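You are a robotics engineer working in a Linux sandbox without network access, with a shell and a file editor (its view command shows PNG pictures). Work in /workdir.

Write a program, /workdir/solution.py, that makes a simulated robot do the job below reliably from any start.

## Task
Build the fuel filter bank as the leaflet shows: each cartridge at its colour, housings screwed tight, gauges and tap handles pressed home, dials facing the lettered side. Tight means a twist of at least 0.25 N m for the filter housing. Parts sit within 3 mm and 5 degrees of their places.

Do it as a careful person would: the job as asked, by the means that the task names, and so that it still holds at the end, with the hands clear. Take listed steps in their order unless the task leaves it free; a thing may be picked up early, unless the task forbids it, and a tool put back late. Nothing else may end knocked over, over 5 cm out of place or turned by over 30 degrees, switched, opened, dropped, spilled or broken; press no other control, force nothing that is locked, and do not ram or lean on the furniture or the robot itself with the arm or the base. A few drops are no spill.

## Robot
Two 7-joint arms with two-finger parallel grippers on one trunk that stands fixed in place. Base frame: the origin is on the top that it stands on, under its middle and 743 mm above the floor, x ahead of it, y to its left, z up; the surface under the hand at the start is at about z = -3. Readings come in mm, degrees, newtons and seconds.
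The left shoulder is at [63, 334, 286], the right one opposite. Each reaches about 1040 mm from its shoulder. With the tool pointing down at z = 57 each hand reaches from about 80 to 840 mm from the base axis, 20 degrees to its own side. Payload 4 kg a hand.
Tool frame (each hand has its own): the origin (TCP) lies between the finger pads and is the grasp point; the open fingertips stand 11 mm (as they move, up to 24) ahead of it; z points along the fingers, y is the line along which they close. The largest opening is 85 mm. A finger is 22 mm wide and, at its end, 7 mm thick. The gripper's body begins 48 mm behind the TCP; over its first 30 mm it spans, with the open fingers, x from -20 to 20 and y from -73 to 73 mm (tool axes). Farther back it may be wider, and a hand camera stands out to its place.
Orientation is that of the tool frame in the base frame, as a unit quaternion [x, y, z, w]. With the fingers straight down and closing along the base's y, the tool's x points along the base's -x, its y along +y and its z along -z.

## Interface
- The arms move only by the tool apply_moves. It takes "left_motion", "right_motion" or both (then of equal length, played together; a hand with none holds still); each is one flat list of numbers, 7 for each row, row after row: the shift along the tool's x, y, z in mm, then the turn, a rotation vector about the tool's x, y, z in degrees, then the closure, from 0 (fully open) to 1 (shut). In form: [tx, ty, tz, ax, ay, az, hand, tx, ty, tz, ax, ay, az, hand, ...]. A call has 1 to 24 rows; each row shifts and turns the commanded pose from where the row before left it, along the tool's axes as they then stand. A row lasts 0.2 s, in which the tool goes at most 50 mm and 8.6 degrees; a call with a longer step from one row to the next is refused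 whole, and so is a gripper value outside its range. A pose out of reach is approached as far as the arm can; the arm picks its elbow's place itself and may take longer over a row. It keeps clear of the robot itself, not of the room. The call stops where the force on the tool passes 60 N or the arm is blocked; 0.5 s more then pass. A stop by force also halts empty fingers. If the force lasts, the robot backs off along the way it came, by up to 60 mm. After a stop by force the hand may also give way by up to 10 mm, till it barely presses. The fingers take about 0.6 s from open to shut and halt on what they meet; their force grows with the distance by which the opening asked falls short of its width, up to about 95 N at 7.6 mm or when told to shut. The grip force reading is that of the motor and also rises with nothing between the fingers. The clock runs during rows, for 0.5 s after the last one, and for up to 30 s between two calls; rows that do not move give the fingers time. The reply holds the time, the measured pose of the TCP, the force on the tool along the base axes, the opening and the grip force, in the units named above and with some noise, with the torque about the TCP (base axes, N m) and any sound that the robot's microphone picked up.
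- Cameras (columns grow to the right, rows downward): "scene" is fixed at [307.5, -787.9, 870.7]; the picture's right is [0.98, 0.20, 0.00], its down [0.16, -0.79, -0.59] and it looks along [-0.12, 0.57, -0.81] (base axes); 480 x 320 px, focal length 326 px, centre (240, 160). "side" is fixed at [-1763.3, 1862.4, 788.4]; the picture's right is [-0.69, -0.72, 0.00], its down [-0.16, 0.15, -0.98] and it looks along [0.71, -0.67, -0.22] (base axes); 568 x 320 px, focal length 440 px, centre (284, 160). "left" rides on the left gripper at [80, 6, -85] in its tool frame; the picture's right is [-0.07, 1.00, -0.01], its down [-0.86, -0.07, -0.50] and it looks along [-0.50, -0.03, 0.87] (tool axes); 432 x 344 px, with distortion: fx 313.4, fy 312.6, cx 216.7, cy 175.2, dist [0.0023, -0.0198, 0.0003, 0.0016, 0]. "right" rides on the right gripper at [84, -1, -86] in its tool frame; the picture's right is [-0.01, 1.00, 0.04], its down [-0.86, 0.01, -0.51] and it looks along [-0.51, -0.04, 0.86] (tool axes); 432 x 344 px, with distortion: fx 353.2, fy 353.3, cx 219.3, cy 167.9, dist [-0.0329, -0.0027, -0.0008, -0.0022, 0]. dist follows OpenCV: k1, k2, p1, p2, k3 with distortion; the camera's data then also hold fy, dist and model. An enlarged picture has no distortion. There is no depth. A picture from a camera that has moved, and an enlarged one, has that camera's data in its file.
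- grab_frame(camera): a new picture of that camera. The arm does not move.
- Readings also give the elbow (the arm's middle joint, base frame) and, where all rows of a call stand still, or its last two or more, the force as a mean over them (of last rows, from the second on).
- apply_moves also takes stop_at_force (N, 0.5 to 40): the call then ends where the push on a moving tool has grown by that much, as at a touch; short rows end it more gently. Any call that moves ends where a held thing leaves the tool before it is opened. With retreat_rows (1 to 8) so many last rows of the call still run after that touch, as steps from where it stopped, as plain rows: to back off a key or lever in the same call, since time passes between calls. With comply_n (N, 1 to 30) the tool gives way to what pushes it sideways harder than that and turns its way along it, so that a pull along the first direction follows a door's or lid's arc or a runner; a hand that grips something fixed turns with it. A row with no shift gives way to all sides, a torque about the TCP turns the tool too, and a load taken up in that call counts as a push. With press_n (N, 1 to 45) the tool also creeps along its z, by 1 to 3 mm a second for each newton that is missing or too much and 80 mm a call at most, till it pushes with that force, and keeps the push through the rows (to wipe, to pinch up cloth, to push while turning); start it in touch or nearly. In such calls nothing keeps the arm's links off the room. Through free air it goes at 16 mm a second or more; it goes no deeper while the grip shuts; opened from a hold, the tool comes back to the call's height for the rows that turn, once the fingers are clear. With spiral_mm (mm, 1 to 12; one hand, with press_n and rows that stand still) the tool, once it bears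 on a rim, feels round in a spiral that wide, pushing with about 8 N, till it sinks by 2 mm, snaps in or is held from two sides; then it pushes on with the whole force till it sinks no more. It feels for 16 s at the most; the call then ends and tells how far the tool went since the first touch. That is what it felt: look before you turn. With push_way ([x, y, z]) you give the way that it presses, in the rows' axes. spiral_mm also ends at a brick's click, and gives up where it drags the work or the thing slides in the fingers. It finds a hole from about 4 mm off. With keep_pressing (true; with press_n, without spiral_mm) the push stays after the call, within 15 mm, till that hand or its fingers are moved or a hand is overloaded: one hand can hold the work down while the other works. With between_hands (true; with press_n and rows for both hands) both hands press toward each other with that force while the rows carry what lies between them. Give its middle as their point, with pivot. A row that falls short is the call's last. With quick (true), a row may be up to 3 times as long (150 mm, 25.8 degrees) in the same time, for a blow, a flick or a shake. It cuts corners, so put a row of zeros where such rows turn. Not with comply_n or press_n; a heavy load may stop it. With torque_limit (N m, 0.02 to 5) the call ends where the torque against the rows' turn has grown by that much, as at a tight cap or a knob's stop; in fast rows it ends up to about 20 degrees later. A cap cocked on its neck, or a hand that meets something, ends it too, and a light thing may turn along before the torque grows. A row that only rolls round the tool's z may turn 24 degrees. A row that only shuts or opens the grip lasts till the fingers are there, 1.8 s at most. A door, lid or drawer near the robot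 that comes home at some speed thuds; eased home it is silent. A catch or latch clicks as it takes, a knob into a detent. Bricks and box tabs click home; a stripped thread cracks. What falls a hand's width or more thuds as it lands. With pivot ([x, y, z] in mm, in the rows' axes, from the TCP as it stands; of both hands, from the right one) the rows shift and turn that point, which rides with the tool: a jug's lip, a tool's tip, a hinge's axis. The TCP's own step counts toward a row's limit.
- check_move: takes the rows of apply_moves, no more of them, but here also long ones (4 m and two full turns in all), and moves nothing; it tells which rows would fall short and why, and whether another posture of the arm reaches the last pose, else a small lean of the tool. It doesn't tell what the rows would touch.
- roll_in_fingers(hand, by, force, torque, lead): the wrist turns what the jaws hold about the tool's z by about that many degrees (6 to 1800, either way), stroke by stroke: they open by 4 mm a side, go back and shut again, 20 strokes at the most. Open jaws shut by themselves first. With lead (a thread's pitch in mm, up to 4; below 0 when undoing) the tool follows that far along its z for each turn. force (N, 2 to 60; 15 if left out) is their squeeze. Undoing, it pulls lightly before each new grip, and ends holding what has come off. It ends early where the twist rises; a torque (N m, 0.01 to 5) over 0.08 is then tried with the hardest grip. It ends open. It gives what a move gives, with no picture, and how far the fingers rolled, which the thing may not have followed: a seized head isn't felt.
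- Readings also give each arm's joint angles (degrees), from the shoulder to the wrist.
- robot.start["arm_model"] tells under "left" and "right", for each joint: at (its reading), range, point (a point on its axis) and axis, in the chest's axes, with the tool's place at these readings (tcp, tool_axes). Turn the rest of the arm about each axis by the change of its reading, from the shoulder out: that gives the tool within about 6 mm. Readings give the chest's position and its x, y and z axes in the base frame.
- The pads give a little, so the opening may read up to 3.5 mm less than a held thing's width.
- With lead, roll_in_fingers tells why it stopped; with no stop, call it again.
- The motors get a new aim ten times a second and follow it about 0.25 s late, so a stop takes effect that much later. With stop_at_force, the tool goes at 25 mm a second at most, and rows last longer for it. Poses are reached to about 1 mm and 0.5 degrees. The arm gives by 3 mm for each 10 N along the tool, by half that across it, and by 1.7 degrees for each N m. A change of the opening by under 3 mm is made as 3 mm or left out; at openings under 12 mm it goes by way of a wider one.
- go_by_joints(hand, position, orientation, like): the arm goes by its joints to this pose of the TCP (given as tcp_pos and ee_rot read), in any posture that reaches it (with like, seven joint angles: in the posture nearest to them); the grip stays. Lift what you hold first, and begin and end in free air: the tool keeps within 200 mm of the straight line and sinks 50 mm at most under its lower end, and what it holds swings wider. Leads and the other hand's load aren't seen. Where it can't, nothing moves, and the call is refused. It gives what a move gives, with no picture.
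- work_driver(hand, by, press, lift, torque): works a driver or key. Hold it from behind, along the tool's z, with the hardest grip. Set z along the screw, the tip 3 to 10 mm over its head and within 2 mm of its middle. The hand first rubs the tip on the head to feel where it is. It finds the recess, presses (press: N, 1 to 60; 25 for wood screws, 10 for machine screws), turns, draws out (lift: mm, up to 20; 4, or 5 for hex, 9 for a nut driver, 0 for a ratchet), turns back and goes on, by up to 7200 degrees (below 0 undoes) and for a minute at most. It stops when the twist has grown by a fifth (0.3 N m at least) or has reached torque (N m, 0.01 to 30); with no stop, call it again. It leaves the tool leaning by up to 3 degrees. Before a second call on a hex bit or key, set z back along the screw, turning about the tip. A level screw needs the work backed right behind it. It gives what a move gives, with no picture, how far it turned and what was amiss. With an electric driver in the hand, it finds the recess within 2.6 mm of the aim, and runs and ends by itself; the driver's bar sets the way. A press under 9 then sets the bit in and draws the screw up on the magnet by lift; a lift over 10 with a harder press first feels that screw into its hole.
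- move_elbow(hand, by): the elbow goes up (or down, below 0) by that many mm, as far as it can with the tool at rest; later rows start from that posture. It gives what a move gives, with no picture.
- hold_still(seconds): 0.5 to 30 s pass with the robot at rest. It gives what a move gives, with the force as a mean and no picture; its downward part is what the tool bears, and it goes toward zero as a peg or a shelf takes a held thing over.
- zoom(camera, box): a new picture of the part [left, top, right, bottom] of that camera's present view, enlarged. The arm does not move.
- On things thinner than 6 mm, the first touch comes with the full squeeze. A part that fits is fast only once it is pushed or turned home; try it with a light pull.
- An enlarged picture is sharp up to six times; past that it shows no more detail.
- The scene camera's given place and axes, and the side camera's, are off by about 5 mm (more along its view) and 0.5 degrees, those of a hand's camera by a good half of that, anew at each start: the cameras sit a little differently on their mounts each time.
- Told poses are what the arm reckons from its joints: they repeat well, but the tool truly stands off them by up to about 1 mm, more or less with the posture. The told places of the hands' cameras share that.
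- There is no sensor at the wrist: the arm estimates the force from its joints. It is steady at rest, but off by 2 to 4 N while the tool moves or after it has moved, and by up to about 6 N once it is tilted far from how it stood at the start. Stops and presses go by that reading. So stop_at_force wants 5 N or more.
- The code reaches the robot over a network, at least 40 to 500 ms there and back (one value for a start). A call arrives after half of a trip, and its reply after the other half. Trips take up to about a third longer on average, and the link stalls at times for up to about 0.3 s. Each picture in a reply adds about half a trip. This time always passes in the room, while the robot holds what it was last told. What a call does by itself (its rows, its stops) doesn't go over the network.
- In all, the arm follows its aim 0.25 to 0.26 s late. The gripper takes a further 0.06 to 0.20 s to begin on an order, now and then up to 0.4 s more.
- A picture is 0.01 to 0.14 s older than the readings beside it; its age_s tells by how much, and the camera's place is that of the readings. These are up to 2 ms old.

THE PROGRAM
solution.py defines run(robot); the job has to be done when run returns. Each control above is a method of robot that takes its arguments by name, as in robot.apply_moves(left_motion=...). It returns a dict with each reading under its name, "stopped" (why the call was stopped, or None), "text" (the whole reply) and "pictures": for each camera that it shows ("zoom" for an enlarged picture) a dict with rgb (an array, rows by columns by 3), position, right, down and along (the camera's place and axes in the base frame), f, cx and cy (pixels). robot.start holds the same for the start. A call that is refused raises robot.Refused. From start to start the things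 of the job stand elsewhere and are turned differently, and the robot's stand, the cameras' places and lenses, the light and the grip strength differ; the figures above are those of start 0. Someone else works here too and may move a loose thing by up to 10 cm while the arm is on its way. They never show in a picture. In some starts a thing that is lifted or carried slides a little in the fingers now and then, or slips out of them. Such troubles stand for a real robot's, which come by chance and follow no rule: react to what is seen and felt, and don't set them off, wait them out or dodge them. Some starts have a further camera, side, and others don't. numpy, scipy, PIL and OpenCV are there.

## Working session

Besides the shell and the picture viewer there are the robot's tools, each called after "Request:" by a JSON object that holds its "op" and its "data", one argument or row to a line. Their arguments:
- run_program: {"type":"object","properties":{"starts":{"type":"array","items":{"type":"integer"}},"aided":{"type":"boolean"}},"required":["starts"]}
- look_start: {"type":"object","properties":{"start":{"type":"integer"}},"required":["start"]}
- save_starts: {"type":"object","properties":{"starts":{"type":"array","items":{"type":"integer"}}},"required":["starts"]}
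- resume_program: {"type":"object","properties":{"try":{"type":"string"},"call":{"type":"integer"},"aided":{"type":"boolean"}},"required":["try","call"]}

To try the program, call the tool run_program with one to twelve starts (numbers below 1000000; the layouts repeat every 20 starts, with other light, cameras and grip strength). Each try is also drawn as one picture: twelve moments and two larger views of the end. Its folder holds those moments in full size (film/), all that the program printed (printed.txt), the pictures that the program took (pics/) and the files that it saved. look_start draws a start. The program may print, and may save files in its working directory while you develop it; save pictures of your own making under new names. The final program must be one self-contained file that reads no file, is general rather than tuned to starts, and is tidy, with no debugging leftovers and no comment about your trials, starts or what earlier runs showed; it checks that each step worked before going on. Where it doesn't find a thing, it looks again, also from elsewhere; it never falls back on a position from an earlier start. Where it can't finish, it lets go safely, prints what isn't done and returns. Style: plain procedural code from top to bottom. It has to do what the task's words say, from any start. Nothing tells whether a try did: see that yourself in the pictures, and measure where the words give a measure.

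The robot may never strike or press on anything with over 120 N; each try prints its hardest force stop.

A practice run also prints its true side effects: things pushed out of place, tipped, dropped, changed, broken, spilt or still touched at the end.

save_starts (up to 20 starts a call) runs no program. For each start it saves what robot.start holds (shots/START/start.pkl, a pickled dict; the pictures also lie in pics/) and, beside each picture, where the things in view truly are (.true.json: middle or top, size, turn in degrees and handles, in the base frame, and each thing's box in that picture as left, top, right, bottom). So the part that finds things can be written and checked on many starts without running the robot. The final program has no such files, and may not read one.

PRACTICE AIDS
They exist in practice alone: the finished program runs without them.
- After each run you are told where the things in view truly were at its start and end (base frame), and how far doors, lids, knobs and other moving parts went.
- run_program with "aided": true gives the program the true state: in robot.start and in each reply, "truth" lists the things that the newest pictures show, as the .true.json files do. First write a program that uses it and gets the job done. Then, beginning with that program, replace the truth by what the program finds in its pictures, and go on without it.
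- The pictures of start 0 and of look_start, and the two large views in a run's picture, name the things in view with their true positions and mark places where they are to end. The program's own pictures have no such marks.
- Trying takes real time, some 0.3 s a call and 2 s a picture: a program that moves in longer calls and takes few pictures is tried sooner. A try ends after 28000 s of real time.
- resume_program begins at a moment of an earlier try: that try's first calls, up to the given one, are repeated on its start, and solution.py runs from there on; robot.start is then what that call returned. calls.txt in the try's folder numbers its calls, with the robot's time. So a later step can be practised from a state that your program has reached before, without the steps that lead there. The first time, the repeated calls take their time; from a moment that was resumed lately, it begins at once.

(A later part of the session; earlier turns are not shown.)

```bash
cd /workdir && awk '/DROP tube/{p=1} p' runs/046_start126/log.txt | grep "LOG cand\|LOG conf\|Setback" | head -8 | cut -c1-170; echo; awk '/DROP tube/{p=1} p' runs/046_start112/log.txt | grep "LOG cand\|LOG conf\|Setback\|STOP" | head -42 | cut -c1-190; ls runs/046_start126/fits | tail -3;  ls runs/046_start112/fits | tail -60 | tr '\n' ' '
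```

```text
Setback with a tube: dropped.
  LOG candidate ('tube', None) [308. -49.  30.] 0.94
  LOG confirm tube [308. -49.  30.] [0.47, 0.15, 0.35, 0.27, 0.35] [0.8 5.7 0.4] [-0. -0. -0.]
Setback with a tube: a part is no longer where it was.
  LOG candidate ('tube', None) [308. -49.  30.] 0.94
  LOG confirm tube [308. -49.  30.] [0.47, 0.17, 0.34, 0.13, 0.34] [1.  5.6 0.5] [-0. -0. -0.]
Setback with a tube: a part is no longer where it was.
  LOG candidate ('tube', None) [308. -48.  30.] 0.94

Setback with a tube: dropped.
  LOG candidate ('tube', None) [ 306. -260.    8.] 0.57
  LOG confirm tube [ 306. -260.    8.] [0.17, 0.12, 0.26, 0.19, 0.23, 0.25, 0.35, 0.18, 0.2, 0.17, 0.2, 0.2] [0.9 1.4 3. ] [ 1. 18.  3.]
  LOG confirm tube [ 306. -260.    8.] [0.3, 0.26, 0.25, 0.16, 0.11, 0.11, 0.04, 0.17, 0.1, 0.13, 0.07, 0.15] [ 1.  -0.9 -0. ] [ 0.  0. -2.]
  LOG candidate ('tube', None) [ 358. -223.   42.] 0.56
  LOG confirm tube [ 358. -223.   42.] [0.21, 0.2, 0.09, 0.11, 0.04, 0.2, 0.13, 0.27, -0.02, -0.02, 0.04, 0.07] [0.4 1.3 2.9] [ -3. -17.  -2.]
  LOG confirm tube [ 358. -223.   42.] [0.27, 0.28, 0.07, 0.07, 0.0, 0.13, 0.07, 0.13, -0.02, 0.12, 0.12, 0.15] [-0.5 -0.2  0. ] [-0. -0. -9.]
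  LOG candidate ('tube', None) [ 355. -204.   42.] 0.56
  LOG confirm tube [ 355. -204.   42.] [0.24, 0.22, 0.07, 0.15, 0.07, 0.3, 0.16, 0.28, -0.06, 0.04, 0.11, 0.02] [0.1 5.  1.7] [-24.  -2.  -1.]
  LOG confirm tube [ 355. -204.   42.] [0.43, 0.36, 0.14, 0.32, 0.03, 0.51, 0.09, 0.51, 0.07, 0.19, 0.26, 0.25] [2.6 0.8 6.3] [-4. -1. -9.]
  LOG candidate ('tube', None) [ 356. -197.   42.] 0.5
  LOG confirm tube [ 356. -197.   42.] [0.14, 0.11, 0.34, 0.06, 0.11, 0.1, 0.06, 0.05, -0.0, -0.01, 0.01, 0.02] [-1.  1. -0.] [ 0. -0. 16.]
  LOG confirm tube [ 356. -197.   42.] [0.17, 0.13, 0.5, 0.11, 0.11, 0.19, 0.12, 0.04, 0.09, 0.14, 0.07, 0.1] [-0.3  4.   0. ] [ 0. -0. 16.]
  LOG candidate ('tube', None) [ 357. -193.    8.] 0.48
  LOG confirm tube [ 357. -193.    8.] [0.08, 0.06, 0.08, 0.01, 0.04, 0.04, 0.02, 0.02, -0.03, -0.01, -0.06, -0.07] [-0.5  1.3 -0. ] [-0.  0.  4.]
  LOG confirm tube [ 357. -193.    8.] [0.13, 0.09, 0.08, 0.03, 0.02, 0.1, 0.07, 0.02, -0.02, 0.0, -0.08, -0.03] [-1.2 -0.4  0. ] [ 0. -0.  0.]
  LOG candidate ('tube', None) [ 359. -264.    8.] 0.48
  LOG confirm tube [ 359. -264.    8.] [0.45, 0.24, 0.28, 0.43, 0.41, 0.39, 0.13, 0.15, 0.15, 0.16, 0.3, 0.32] [ 2.6 -1.4  0. ] [0. 0. 0.]
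  LOG confirm tube [ 359. -264.    8.] [0.37, 0.23, 0.36, 0.22, 0.31, 0.28, 0.26, 0.23, 0.27, 0.05, 0.24, 0.08] [ 0.7 -1.  -0. ] [ 0.  0. -1.]
  LOG candidate ('tube', None) [ 350. -177.   12.] 0.45
  LOG confirm tube [ 350. -177.   12.] [0.08, 0.06, 0.08, 0.31, 0.27, 0.54, 0.28, 0.31, 0.14, 0.13, 0.13, 0.13] [-2.2 -0.5  3.5] [-17.  -2.  -2.]
  LOG confirm tube [ 348. -177.   16.] [0.36, 0.18, 0.11, 0.28, 0.25, 0.09, 0.09, 0.12, 0.23, 0.24, 0.21, 0.13] [ 0.7  1.2 -0. ] [0. 0. 1.]
  LOG candidate ('tube', None) [ 325. -260.    8.] 0.44
  LOG confirm tube [ 325. -260.    8.] [0.27, 0.31, 0.26, 0.2, 0.24, 0.07, 0.31, 0.21, 0.02, 0.15, 0.02, 0.14] [ 1.5 -0.1 -0. ] [ 0. -0. -9.]
  LOG confirm tube [ 325. -260.    8.] [0.3, 0.29, 0.22, 0.18, 0.18, 0.2, 0.19, 0.16, 0.18, 0.14, 0.17, 0.12] [ 0.8  2.  -0. ] [ 0. -0.  0.]
  LOG candidate ('tube', None) [ 340. -237.   42.] 0.42
  LOG candidate ('tube', None) [ 433. -500.    8.] 0.42
  LOG candidate ('tube', None) [ 357. -237.    8.] 0.42
  LOG candidate ('tube', None) [ 452. -258.    8.] 0.41
  LOG candidate ('tube', None) [ 338. -236.   42.] 0.4
  LOG candidate ('tube', None) [ 310. -240.    7.] 0.4
  LOG candidate ('tube', None) [ 590. -334.    8.] 0.36
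  LOG candidate ('tube', None) [ 340. -248.   33.] 0.36
  LOG candidate ('tube', None) [ 464. -274.    8.] 0.35
  LOG candidate ('tube', None) [ 336. -230.   42.] 0.33
  LOG candidate ('tube', None) [ 479. -273.    8.] 0.31
  LOG candidate ('tube', None) [ 452. -227.    8.] 0.29
  LOG candidate ('tube', None) [ 450. -255.    8.] 0.28
  LOG candidate ('tube', None) [ 483. -235.    8.] 0.27
  LOG candidate ('tube', None) [ 330. -258.    8.] 0.27
  LOG candidate ('tube', None) [268.  90.  12.] 0.67
  LOG confirm tube [ 477. -378.   41.] [0.86] [0.9 0.9 0.1] [0. 0. 0.]
0486_confirm.png
0502_confirm.png
0518_confirm.png
0303_confirm.png 0306_confirm.png 0309_confirm.png 0312_confirm.png 0315_confirm.png 0318_confirm.png 0321_confirm.png 0324_confirm.png 0403_confirm.png 0411_013_inhand.png 0414_014_inhand.png 0414_015_seat.png 0424_onseat.png 0430_confirm.png 0438_016_inhand.png 0441_017_inhand.png 0441_018_seat.png 0453_onseat.png 0458_confirm.png 0461_confirm.png 0470_confirm.png 0473_confirm.png 0476_confirm.png 0479_confirm.png 0482_confirm.png 0485_confirm.png 0488_confirm.png 0491_confirm.png 0494_confirm.png 0497_confirm.png 0503_confirm.png 0513_confirm.png 0516_confirm.png 0519_confirm.png 0522_confirm.png 0525_confirm.png 0528_confirm.png 0531_confirm.png 0534_confirm.png 0537_confirm.png 0540_confirm.png 0543_confirm.png 0546_confirm.png 0549_confirm.png 0552_confirm.png 0555_confirm.png 0563_confirm.png 0575_confirm.png 0581_confirm.png 0594_confirm.png 0608_confirm.png 0612_confirm.png 0615_confirm.png 0624_confirm.png 0627_confirm.png 0630_confirm.png 0636_confirm.png 0644_019_inhand.png 0653_confirm.png 0659_confirm.png 
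```

```bash
cd /workdir && ls src dev && wc -l src/*.py && ls runs | tail -20
```

```text
dev:
banks.pkl
base0.py
dbg.py
e1.py
e10.py
e11.py
e2.py
e3.py
e4.py
e5.py
e6.py
e7.py
e8.py
e9.py
env.py
fake.py
final.py
full.sh
kin0.py
lens0.pkl
lg.sh
log.py
mk.sh
mont.py
raw.py
rect.py
seed0.py
sub.py
t_bank.py
t_col.py
t_dialup.py
t_find.py
t_flip.py
t_hand.py
t_man.py
t_mc.py
t_parts.py
t_rests.py
t_ring.py
t_ring2.py
t_ring3.py
t_ring4.py
t_stuck.py
t_stuck2.py
t_tray.py
t_tube.py
tf.sh

src:
p0_geom.py
p1_shapes.py
p2_fit.py
p3_move.py
p4a_scan.py
p4b_find.py
p4c_survey.py
p5_plan.py
p6_hand.py
p7_job.py
   151 src/p0_geom.py
   137 src/p1_shapes.py
   131 src/p2_fit.py
   396 src/p3_move.py
   133 src/p4a_scan.py
   253 src/p4b_find.py
   230 src/p4c_survey.py
   218 src/p5_plan.py
   476 src/p6_hand.py
   124 src/p7_job.py
  2249 total
040_start119
041_start117
042_start120
042_start121
042_start122
042_start123
042_start124
042_start125
042_start126
042_start127
043_start124
044_start124
045_start124
046_start108
046_start110
046_start112
046_start113
046_start115
046_start124
046_start126
```

```bash
cd /workdir && cat dev/mk.sh dev/e7.py dev/e11.py dev/env.py dev/final.py
```

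```text
#!/bin/bash
# mk.sh exp.py [fake]: builds solution.py from src + dev add-ons + experiment
cd /workdir
if [ "$2" = fake ]; then mkdir -p /tmp/f; (echo FAKE=1; cat src/p*.py dev/dbg.py dev/log.py dev/fake.py dev/seed0.py $1; echo 'run(Fake(0))') > /tmp/f/t.py; cd /tmp/f; python3 t.py
else cat src/p*.py dev/dbg.py dev/log.py dev/seed0.py $1 > solution.py; fi
_fill=fill; _run=run
def fill(seat):
    if seat['attempts']==1: W['k']=W.get('k',-1)+1; print('SEAT',W['k'],sort_of(seat),'wall',round(time.time()-T0)); checkpoint(str(W['k']))
    return _fill(seat)
def run(robot):
    global T0; T0=time.time()
    if os.path.exists('/workdir/dev/resume.txt') and robot.start['t']>1:
        d,k=open('/workdir/dev/resume.txt').read().split()
        W.update(L(f'/workdir/runs/{d}/ck_{k}.pkl')); st=L(f'/workdir/runs/{d}/start.pkl'); pickle.dump(st,open('start.pkl','wb'))
        W.update(robot=robot,now={**st,**robot.start},k=int(k)-1); robot.start=st
        seats=build(list_seats()[int(k):])
        stand_clear(); print('LEFT',len(seats))
    else:
        pickle.dump({k:v for k,v in robot.start.items()},open('start.pkl','wb')); _run(robot)
    _print(''.join(l for l in open('log.txt') if l.startswith(('Setback','Not','The','No ','Look','LEFT'))), 'wall',round(time.time()-T0),'MB',__import__('resource').getrusage(0).ru_maxrss//1024)
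_fill=fill; _run=run
def fill(seat):
    if seat['attempts']==1: W['k']=W.get('k',-1)+1; print('SEAT',W['k'],sort_of(seat),'wall',round(time.time()-T0)); checkpoint(str(W['k']))
    return _fill(seat)
def run(robot):
    global T0; T0=time.time()
    if os.path.exists('/workdir/dev/resume.txt') and robot.start['t']>1:
        d,k=open('/workdir/dev/resume.txt').read().split()
        W.update(L(f'/workdir/runs/{d}/ck_{k}.pkl')); st=L(f'/workdir/runs/{d}/start.pkl'); pickle.dump(st,open('start.pkl','wb'))
        W.update(robot=robot,now={**st,**robot.start},k=int(k)-1); robot.start=st
        seats=build(list_seats()[int(k):])
        stand_clear(); print('LEFT',len(seats))
    else:
        pickle.dump({k:v for k,v in robot.start.items()},open('start.pkl','wb')); _run(robot)
    _print(''.join(l for l in open('log.txt') if l.startswith(('Setback','Not','The','No ','Look','LEFT'))), 'wall',round(time.time()-T0),'MB',__import__('resource').getrusage(0).ru_maxrss//1024)
_pick_up=pick_up; _hand_over=hand_over
def _plan():
    if 'drops' not in W:
        g=np.random.default_rng(int(abs(W['bank'][1,3])*1000))
        W['drops']={int(k+g.integers(n)):(g.random()<0.5,g.uniform(-30,30,2)) for k,n in ((0,3),(3,3),(6,3),(9,3),(12,3),(15,2),(17,2))}
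    return W['drops'].get(W['k'])
def _drop(hand):
    p=W['held'][hand]; late,off=W['drops'].pop(W['k']); w=FULL_OPENING*(1-W['closure'][hand])
    glide(hand,shift(*off)@W['aim'][hand]); print('Look: DROP',p['kind'],np.round(held_pose(hand)[:3,3]))
    set_opening(hand,min(85,opening(hand)+12)); pause(); set_opening(hand,w); raise Setback('dropped')
def pick_up(plan,wary):
    _pick_up(plan,wary); d=_plan()
    if d and plan['part']['seat'] and (plan['hold']['top'] or not d[0]): _drop(plan['hand'])
def hand_over(giver):
    _hand_over(giver)
    if _plan(): _drop(OTHER[giver])
import glob
for f in sorted(glob.glob('/workdir/src/p*.py'))+['/workdir/dev/dbg.py']: exec(compile(open(f).read(),f,'exec'))
def note(*a): pass
note_part=note
def loadview(f):
    v=L(f); tone = cv2.GaussianBlur(20 * np.sqrt(v['rgb'].astype(np.float32) + 10), (0, 0), 0.9)
    v['slopes']=[cv2.Sobel(tone, cv2.CV_32F, *d) / 8 for d in ((1, 0), (0, 1))]; v['size']=np.array(v['rgb'].shape[1::-1]); return v
class Rb: pass
def loadrun(r):
    d=glob.glob(f'/workdir/runs/{r}')[0]; robot=Rb(); robot.start=L(d+'/start.pkl'); W.clear()
    W.update(robot=robot,now=robot.start,bench=-3.,held={h:None for h in HANDS},closure={h:0. for h in HANDS},lens_error={h:np.eye(4) for h in HANDS},shapes=SHAPES,scale=1.,parts=[],fixtures=[])
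    V=[loadview(f) for f in sorted(glob.glob(d+'/views/*.pkl'))]
    W['mounts']={h:[inv(v['told'])@v['tool'] for v in V if v['hand']==h] for h in HANDS}
    return V
def log(*a): print('  LOG',*a) if os.environ.get('V') else None
def loadck(r,k):
    d=f'/workdir/runs/{r}'; robot=Rb(); robot.start=L(d+'/start.pkl'); W.clear(); W.update(L(f'{d}/ck_{k}.pkl')); W.update(robot=robot,now={**robot.start,**W.get('now0',{})})
    if 'floors' in W:
        W['bank_tops']=W['floors'][:2]; W['fixtures']=[s for s in W['fixtures'] if not any(s is t for t in W['tray'])]
# builds the tidy solution.py from src
import glob,re,sys
text="\n\n\n".join(open(f).read().strip("\n") for f in sorted(glob.glob('/workdir/src/p*.py')))+"\n"
text=text.replace('''        if shares:
            log("still"''','''        log("still"''').replace("                kept = values, shares\n","")
text="".join(l for l in text.splitlines(True) if not re.match(r'\s*(log|note|note_part)\(',l))
out=sys.argv[1] if len(sys.argv)>1 else '/workdir/solution.py'
open(out,'w').write(text); compile(text,out,'exec')
for i,l in enumerate(text.splitlines(),1):
    if len(l)>120: print(i,len(l),l)
print(len(text.splitlines()),'lines')
```

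```bash
cd /workdir && cat src/p0_geom.py src/p1_shapes.py src/p2_fit.py
```

```text
"""Builds the fuel filter bank: seal rings, core tubes, cartridges, end plugs, housings, tap handles, gauges.

Lengths are in mm, angles in degrees, poses are 4 x 4 matrices in the base frame.
"""
import contextlib
import functools
import itertools

import cv2
import numpy as np
from scipy.spatial.transform import Rotation

HANDS = ("left", "right")
OTHER = {"left": "right", "right": "left"}
UP = np.array([0.0, 0.0, 1.0])

# What is known about the robot and the bench; run() fills it.
W = {}


# ---------------------------------------------------------------- poses

def shift(x=0.0, y=0.0, z=0.0):
    pose = np.eye(4)
    pose[:3, 3] = x, y, z
    return pose


def turn(x=0.0, y=0.0, z=0.0):
    """The pose that turns by a rotation vector."""
    pose = np.eye(4)
    pose[:3, :3] = cv2.Rodrigues(np.radians([float(x), float(y), float(z)]))[0]
    return pose


def magnify(scale):
    return np.diag([scale, scale, scale, 1.0])


def turn_of(pose):
    """The rotation vector of a pose."""
    return np.degrees(Rotation.from_matrix(pose[:3, :3]).as_rotvec())


def inv(pose):
    return np.linalg.inv(pose)


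def apply(pose, points):
    return np.asarray(points, float) @ pose[:3, :3].T + pose[:3, 3]


def norm(vectors):
    return np.linalg.norm(vectors, axis=-1)


def unit(vectors):
    return vectors / np.maximum(norm(vectors), 1e-9)[..., None]


def heading(vector):
    return np.degrees(np.arctan2(vector[1], vector[0]))


def frame(origin, z, x):
    """The pose at origin with this z axis and its x axis as near to x as can be."""
    z = unit(np.asarray(z, float))
    y = unit(np.cross(z, x))
    pose = shift(*origin)
    pose[:3, :3] = np.column_stack([np.cross(y, z), y, z])
    return pose


def six(values):
    return shift(*values[:3]) @ turn(*values[3:6])


def nudge(pose, values, about):
    """The pose, shifted and turned about a point by six values in the outer frame's axes."""
    return shift(*about) @ six(values) @ shift(*-np.asarray(about)) @ pose


def apart(a, b):
    """By how many mm or degrees two poses differ, whichever is more."""
    return max(norm(a[:3, 3] - b[:3, 3]), norm(turn_of(inv(a) @ b)))


def blend(a, b, share):
    pose = a @ turn(*turn_of(inv(a) @ b) * share)
    pose[:3, 3] += (b[:3, 3] - a[:3, 3]) * share
    return pose


# ---------------------------------------------------------------- solids
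# A shape is a list of convex solids. Each has corners, which give its outline in a picture,
# and a box or cylinder round them, which serves for distances and for what it hides.

def block(centre, half, pose=np.eye(4)):
    corners = np.array(list(itertools.product((-1, 1), repeat=3))) * half
    return {"pose": pose @ shift(*centre), "half": np.array(half, float), "round": False, "corners": corners}


def lathe(profile, pose=np.eye(4)):
    """A turned solid from (z, radius) pairs; a single pair makes a flat rim."""
    z, r = np.array(profile, float).T
    middle = (z.min() + z.max()) / 2
    a = np.radians(np.arange(0, 360, 7.5))
    corners = np.vstack([np.column_stack([q * np.cos(a), q * np.sin(a), 0 * a + h - middle]) for h, q in zip(z, r)])
    return {"pose": pose @ shift(z=middle), "half": np.array([r.max(), r.max(), z.max() - middle]),
            "round": True, "corners": corners}


def rod(radius, low, high, pose=np.eye(4)):
    return lathe([(low, radius), (high, radius)], pose)


def placed(shape, pose):
    return [dict(solid, pose=pose @ solid["pose"]) for solid in shape]


def scaled(shape, scale):
    return [dict(solid, pose=shift(*solid["pose"][:3, 3] * (scale - 1)) @ solid["pose"],
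                 half=solid["half"] * scale, corners=solid["corners"] * scale) for solid in shape]


def corners_of(shape):
    return np.vstack([apply(solid["pose"], solid["corners"]) for solid in shape])


def distance(solid, points):
    """Signed distance of points from a solid."""
    local = (points - solid["pose"][:3, 3]) @ solid["pose"][:3, :3]
    over = np.abs(local) - solid["half"]
    if solid["round"]:
        over = np.stack([norm(local[..., :2]) - solid["half"][0], over[..., 2]], -1)
    return norm(np.maximum(over, 0)) + np.minimum(over.max(-1), 0)


def hides(solid, points, eye, margin=0.0):
    """Whether the solid stands between each point and the eye."""
    start = (points - solid["pose"][:3, 3]) @ solid["pose"][:3, :3]
    way = (eye - points) @ solid["pose"][:3, :3] + 1e-9
    half = solid["half"] + margin
    low, high = np.sort([(-half - start) / way, (half - start) / way], axis=0)
    if solid["round"]:
        a, b = (way[:, :2] ** 2).sum(1), (way[:, :2] * start[:, :2]).sum(1)
        root = np.sqrt(np.maximum(b * b - a * ((start[:, :2] ** 2).sum(1) - half[0] ** 2), 0))
        low[:, 0], high[:, 0] = (-b - root) / a, (-b + root) / a
    return np.minimum(high.min(1), 1) > np.maximum(low.max(1), 0.002)


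# ---------------------------------------------------------------- the things of the job, at scale 1
# A part's frame has its origin under its foot and z up, as it sits on the bank. The bank's frame lies in the
# middle of its top face, with x from IN to OUT and y away from the lettered side.

def rounded_bar(centre, half, radius):
    bar = block(centre, half)
    ways = unit(np.array([w for w in itertools.product((0, 1, 2), repeat=3) if max(w) == 2], float))
    bar["corners"] = np.vstack([(bar["half"] - radius + radius * ways) * side for side in np.sign(bar["corners"])])
    return bar


SHAPES = {
    "ring": [rod(24.5, 0, 3.6), lathe([(3.6, 19.85)])],
    "tube": [lathe([(0, 7.9), (0.8, 8.5), (64.7, 8.5), (65.5, 7.9)]), lathe([(65.5, 6.05)]), lathe([(0, 6.05)])],
    "cartridge": [rod(16.35, 0, 65.5), lathe([(65.5, 8.9)]), lathe([(0, 8.9)])],
    "plug": [lathe([(0, 4.4), (2, 5.8), (11.2, 5.8)]), rod(15.3, 11.2, 14.9),
             lathe([(14.9, 7), (24.3, 7), (25.3, 6)])],
    "housing": [rod(24, 0, 16.2), rod(23.3, 16.2, 78.5), rod(24, 78.5, 91),
                lathe([(91, 23.3), (94.5, 23.3), (97.4, 22.1), (98.6, 19.2)])],
    "handle": [block((0, 0, 6.65), (7.5, 7.5, 6.65)), rounded_bar((0, 0, 19.1), (21.25, 7.25, 6), 3.45),
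               block((0, 0, 0), (4.8, 4.8, 0))],
    "gauge": [lathe([(0, 3.35), (2.05, 4.6), (13.7, 4.6)]), rod(7.9, 13.7, 23.3),
              lathe([(-9.1, 18.3), (-8.7, 19.45), (8.1, 19.45), (8.7, 18.85)], shift(z=41.7) @ turn(x=90))],
}

STATIONS = [shift(76.35 * i) for i in (-1, 0, 1)]
TAPS = [shift(133.2 * i, -24.2) for i in (-1, 1)]
SOCKETS = [shift(133.2 * i, 24.2) for i in (-1, 1)]
BANK_HEIGHT, BOSS_HEIGHT, TAP_HEIGHT, SOCKET_HEIGHT = 33.6, 14.1, 10.3, 14.9

BANK_PLATES = [block((0, 0, -31.5), (163.4, 54, 2.1)), block((0, 0, -0.5), (152.3, 43.5, 0.5))]
FITTINGS = (BANK_PLATES[:1]
            + [lathe([(BOSS_HEIGHT, 5.65), (31.6, 5.65), (33, 3.95)], at) for at in STATIONS]
            + [rod(9.75, 0, SOCKET_HEIGHT, at) for at in SOCKETS]
            + [rod(9.9, 0, TAP_HEIGHT, at) for at in TAPS]
            + [block((0, 0, 16.55), (2.9, 2.9, 6.25), at) for at in TAPS])
BANK_EDGES = (FITTINGS + BANK_PLATES[1:]
              + [lathe([rim], at) for at in STATIONS for rim in ((BOSS_HEIGHT, 17.95), (33, 3.95))])
BANK = ([block((0, 0, -15), (152.3, 43.5, 15))] + FITTINGS + [rod(7, -176, 176, shift(z=-15) @ turn(y=90))]
        + [rod(19.2, 0, BOSS_HEIGHT, at) for at in STATIONS])

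# The tray's frame lies in the middle of its top, with the ring rails toward -y.
TRAY_HEIGHT, RAIL_HEIGHT = 8.8, 7.9
TRAY = ([block((0, 0, -TRAY_HEIGHT / 2), (106.5, 116, TRAY_HEIGHT / 2))]
        + [rod(9.7, 0, 14.6, shift(70.7 * i, -26.2)) for i in (-1, 0, 1)]
        + [rod(9.5, 0, 16.6, shift(37.8 * i, 32.2)) for i in (-1, 1)]
        + [rod(5.7, 0, 17, shift(70.7 * i, 93.7)) for i in (-1, 0, 1)]
        + [block((70.7 * i + 11.5 * j, -85.7, RAIL_HEIGHT / 2), (2.6, 29.6, RAIL_HEIGHT / 2))
           for i in (-1, 0, 1) for j in (-1, 1)])

# The leaflet's frame lies on the bench under the middle of its lower edge, and it leans back toward +y.
LEAFLET = [block((0, 141, -1), (195, 141, 1), turn(x=60)), block((0, 141, -1), (225, 141, 1), turn(x=60)),
           block((0, 110, 50), (225, 50, 50))]

# The robot's fixed parts: the foot, bracket and pole of its head, and the columns of the arms.
SHOULDERS = {"left": np.array([60.0, 330.0, 286.0]), "right": np.array([60.0, -330.0, 286.0])}
STAND = ([rod(57, -10, 90), block((-10, 0, 105), (100, 37, 27)),
          rod(27, 0, 1100, frame((3, 0, 105), (-0.22, -0.02, 1), (1, 0, 0)))]
         + [rod(57, -10, 335, shift(*at[:2])) for at in SHOULDERS.values()]
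         + [block((*at[:2], -4), (54, 54, 8)) for at in SHOULDERS.values()])


# ---------------------------------------------------------------- the hand, in the tool's frame

FULL_OPENING = 85.2


def tip_reach(width):
    """How far the fingertips stand ahead of the TCP: the fingers swing forward as they shut."""
    return np.sqrt(57.15 ** 2 - (width / 2 - 5.5) ** 2) - 32.5


def hand_shape(width):
    tip, gap = tip_reach(width), width / 2
    shape = [rod(38, -310, -100), block((0, 0, -75), (20, 42, 27)), block((-45, 0, -102), (12, 18, 19)),
             block((65, 0, -112), (32, 8, 16)), block((86, 0, -97), (18, 20, 19)), block((55, 0, -155), (26, 47, 14))]
    for side in (-1, 1):
        shape += [block((0, side * (gap + 3.4), tip - 20), (11, 3.4, 18)),
                  block((0, side * (gap + 3.4), tip - 2), (8.5, 3.4, 2)),
                  block((0, side * (gap + 10), tip - 23), (8, 3.4, 16.5)),
                  block((0, side * (gap + 16), tip - 50), (19.5, 16, 12)),
                  block((0, side * (gap / 5 + 45), tip - 82), (14, 20, 22))]
    return shape


def pad_edges():
    """The outlines of the fully open pads, and the seams between their rubber and metal."""
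    a = np.radians(np.arange(0, 91, 15))
    face = [(side * x, z) for side in (-1, 1)
            for x, z in [(10.9, -25.7), *zip(6.3 + 4.6 * np.cos(a), 6.4 + 4.6 * np.sin(a))]]
    edges = []
    for side in (-1, 1):
        for corners in ([(x, side * y, z) for x, z in face for y in (42.6, 49.26)],
                        [(10.9, side * 44.18, z) for z in (-24.7, 7)]):
            edges.append(dict(block((0, 0, 0), (0, 0, 0)), corners=np.array(corners)))
    return edges


def skin(shape):
    """Points spread over the surface of a shape."""
    points = []
    for solid in shape:
        half = solid["half"]
        mesh = np.array(list(itertools.product(
            *[np.linspace(-1, 1, 2 + int(2 * h / np.clip(half.min() + 4, 8, 20))) for h in half])))
        mesh = mesh[np.abs(mesh).max(1) == 1]
        if solid["round"]:
            mesh[:, :2] = unit(mesh[:, :2]) * np.abs(mesh[:, :2]).max(1)[:, None]
        points.append(apply(solid["pose"], mesh * half))
    return np.vstack(points)


@functools.cache
def hand_skin(width):
    return skin(hand_shape(width))


def clearance(points, solids, limit):
    """The least distance between the points and the solids, counted up to limit."""
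    if not solids:
        return limit
    poses, halves = np.array([s["pose"] for s in solids]), np.array([s["half"] for s in solids])
    extents = (np.abs(poses[:, :3, :3]) * halves[:, None]).sum(2)
    gaps = np.maximum(points.min(0) - poses[:, :3, 3], poses[:, :3, 3] - points.max(0)) - extents
    return min([limit] + [distance(solids[i], points).min() for i in np.flatnonzero(gaps.max(1) < limit)])


def shape_of(part, pose=None):
    return placed(W["shapes"][part["kind"]], part["pose"] if pose is None else pose)


def obstacles(but=None):
    """All that stands on the bench, except one part and what the hands hold."""
    parts = [p for p in W["parts"] if p is not but and all(p is not held for held in W["held"].values())]
    return STAND + W["fixtures"] + W["tray"] + [solid for part in parts for solid in shape_of(part)]


# ---------------------------------------------------------------- fitting shapes to pictures

def make_view(hand, picture):
    """A picture without distortion, with its camera's told pose and its edges."""
    rgb = np.ascontiguousarray(picture["rgb"], np.uint8)
    f, cx, cy = picture["f"], picture["cx"] - 0.5, picture["cy"] - 0.5
    if "dist" in picture:
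        lens = np.array([[f, 0, cx], [0, picture.get("fy", f), cy], [0, 0, 1]])
        plain = np.array([[f, 0, cx], [0, f, cy], [0, 0, 1]])
        maps = cv2.initUndistortRectifyMap(lens, np.array(picture["dist"], float), None, plain,
                                           rgb.shape[1::-1], cv2.CV_32FC1)
        rgb = cv2.remap(rgb, *maps, cv2.INTER_CUBIC, borderMode=cv2.BORDER_REPLICATE)
    tone = cv2.GaussianBlur(20 * np.sqrt(rgb.astype(np.float32) + 10), (0, 0), 0.9)
    return {"hand": hand, "rgb": rgb, "f": f, "centre": np.array([cx, cy]), "size": np.array(rgb.shape[1::-1]),
            "told": frame(picture["position"], picture["along"], picture["right"]),
            "slopes": [cv2.Sobel(tone, cv2.CV_32F, *d) / 8 for d in ((1, 0), (0, 1))]}


def eye_of(view):
    return view["told"] @ W["lens_error"][view["hand"]]


def pixels(view, local):
    """Pixels of points given in the camera's frame."""
    return view["centre"] + view["f"] * local[..., :2] / np.maximum(local[..., 2:], 1)


def project(view, points):
    return pixels(view, apply(inv(eye_of(view)), points))


def in_picture(view, uv, border=2):
    return ((uv > border) & (uv < view["size"] - 1 - border)).all(-1)


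def sample(image, uv):
    return cv2.remap(image, uv.astype(np.float32), None, cv2.INTER_LINEAR, borderMode=cv2.BORDER_REPLICATE)


def outline(shape, pose, view, screens):
    """Visible points along the outlines of a shape's solids, in the shape's frame, and their normals in the picture.

    The pose and the screens (solids that may hide the shape) are given in the camera's frame.
    """
    points, normals, owners = [], [], []
    for index, solid in enumerate(shape):
        corners = apply(solid["pose"], solid["corners"])
        local = apply(pose, corners)
        if local[:, 2].min() < 20:
            continue
        uv = pixels(view, local)
        first = cv2.convexHull(uv.astype(np.float32), returnPoints=False)[:, 0]
        second = np.roll(first, -1)
        sides = uv[second] - uv[first]
        run_up = np.r_[0, np.cumsum(norm(sides))]
        along = np.arange(1.0, run_up[-1], np.clip(run_up[-1] / 120, 2, 8))
        side = np.searchsorted(run_up, along) - 1
        share = (along - run_up[side]) / norm(sides)[side]
        a, b = first[side], second[side]
        share = share * local[a, 2] / (share * local[a, 2] + (1 - share) * local[b, 2])
        points.append(corners[a] + share[:, None] * (corners[b] - corners[a]))
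        normals.append(unit(sides[side])[:, ::-1] * (1, -1))
        owners.append(np.full(len(side), index))
    if not points:
        return np.zeros((0, 3)), np.zeros((0, 2))
    points, normals, owners = np.vstack(points), np.vstack(normals), np.concatenate(owners)
    keep = in_picture(view, pixels(view, apply(pose, points)))
    points, normals, owners = points[keep], normals[keep], owners[keep]
    keep, eye, local = np.ones(len(points), bool), inv(pose)[:3, 3], apply(pose, points)
    for index, solid in enumerate(shape):
        if solid["half"].min() > 0:
            keep &= (owners == index) | ~hides(solid, points, eye)
    for solid in screens:
        keep &= ~hides(solid, local, np.zeros(3))
    return points[keep], normals[keep]


def edge_strength(view, uv, normals):
    """How strong an edge across each normal is at the pixels uv (points x trials x 2)."""
    dx, dy = (sample(slope, uv) for slope in view["slopes"])
    nx, ny = normals.astype(np.float32).T[:, :, None, None]
    return np.maximum(norm(dx * nx + dy * ny) - norm(dx * ny - dy * nx), 0) * in_picture(view, uv, 0)


def nearest_edges(view, uv, normals, reach):
    """For each outline point, the distance along its normal to the likeliest edge, and a weight from 0 to 1."""
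    steps = np.arange(-reach - 1, reach + 1.1, 1.0)
    strength = edge_strength(view, uv[:, None] + normals[:, None] * steps[:, None], normals)
    before, here, after = strength[:, :-2], strength[:, 1:-1], strength[:, 2:]
    weight = (here >= before) * (here > after) * here ** 2 / (here ** 2 + 2.5 ** 2)
    best = np.arange(len(uv)), np.argmax(weight * here ** 0.25 * np.exp(-(steps[1:-1] / reach) ** 2), 1)
    bend = np.minimum(before[best] - 2 * here[best] + after[best], -1e-6)
    return steps[1:-1][best[1]] + np.clip((before[best] - after[best]) / (2 * bend), -0.5, 0.5), weight[best]


def fit(terms, spread, reaches, guess=None):
    """Finds the parameters that lay outlines on the edges of pictures.

    A term is (shape, view, where, screens); where(parameters) gives the shape's pose in that camera's frame.
    spread is how far each parameter is expected to lie from zero, reaches are the search widths in pixels.
    Returns the parameters and, for each term, the share of its outline that lies on an edge.
    """
    spread = np.asarray(spread, float)
    values = np.zeros(len(spread)) if guess is None else np.array(guess, float)
    for reach in reaches:
        slopes, misses, weights, shares = [], [], [], []
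        for shape, view, where, screens in terms:
            pose = where(values)
            points, normals = outline(shape, pose, view, screens)
            if len(points) < 8:
                shares.append(0.0)
                continue
            uv = pixels(view, apply(pose, points))
            miss, weight = nearest_edges(view, uv, normals, reach)
            moved = [pixels(view, apply(where(values + step), points)) - uv for step in np.diag(spread) * 1e-3]
            slopes.append((np.array(moved) * normals).sum(-1).T * 1e3)
            misses.append(miss)
            weights.append(weight)
            shares.append(float(np.mean((weight > 0.25) & (np.abs(miss) < 1.5))))
        if not slopes:
            break
        slope, miss, weight = np.vstack(slopes), np.concatenate(misses), np.concatenate(weights)
        change = np.zeros(len(spread))
        for _ in range(6):
            trust = 0.2 * weight / (1 + ((miss - slope @ change) / (0.25 * reach)) ** 2)
            change = np.linalg.solve((slope.T * trust) @ slope + np.eye(len(spread)),
                                     (slope.T * trust) @ miss - values / spread)
        values = values + change * spread
    return values, shares
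```

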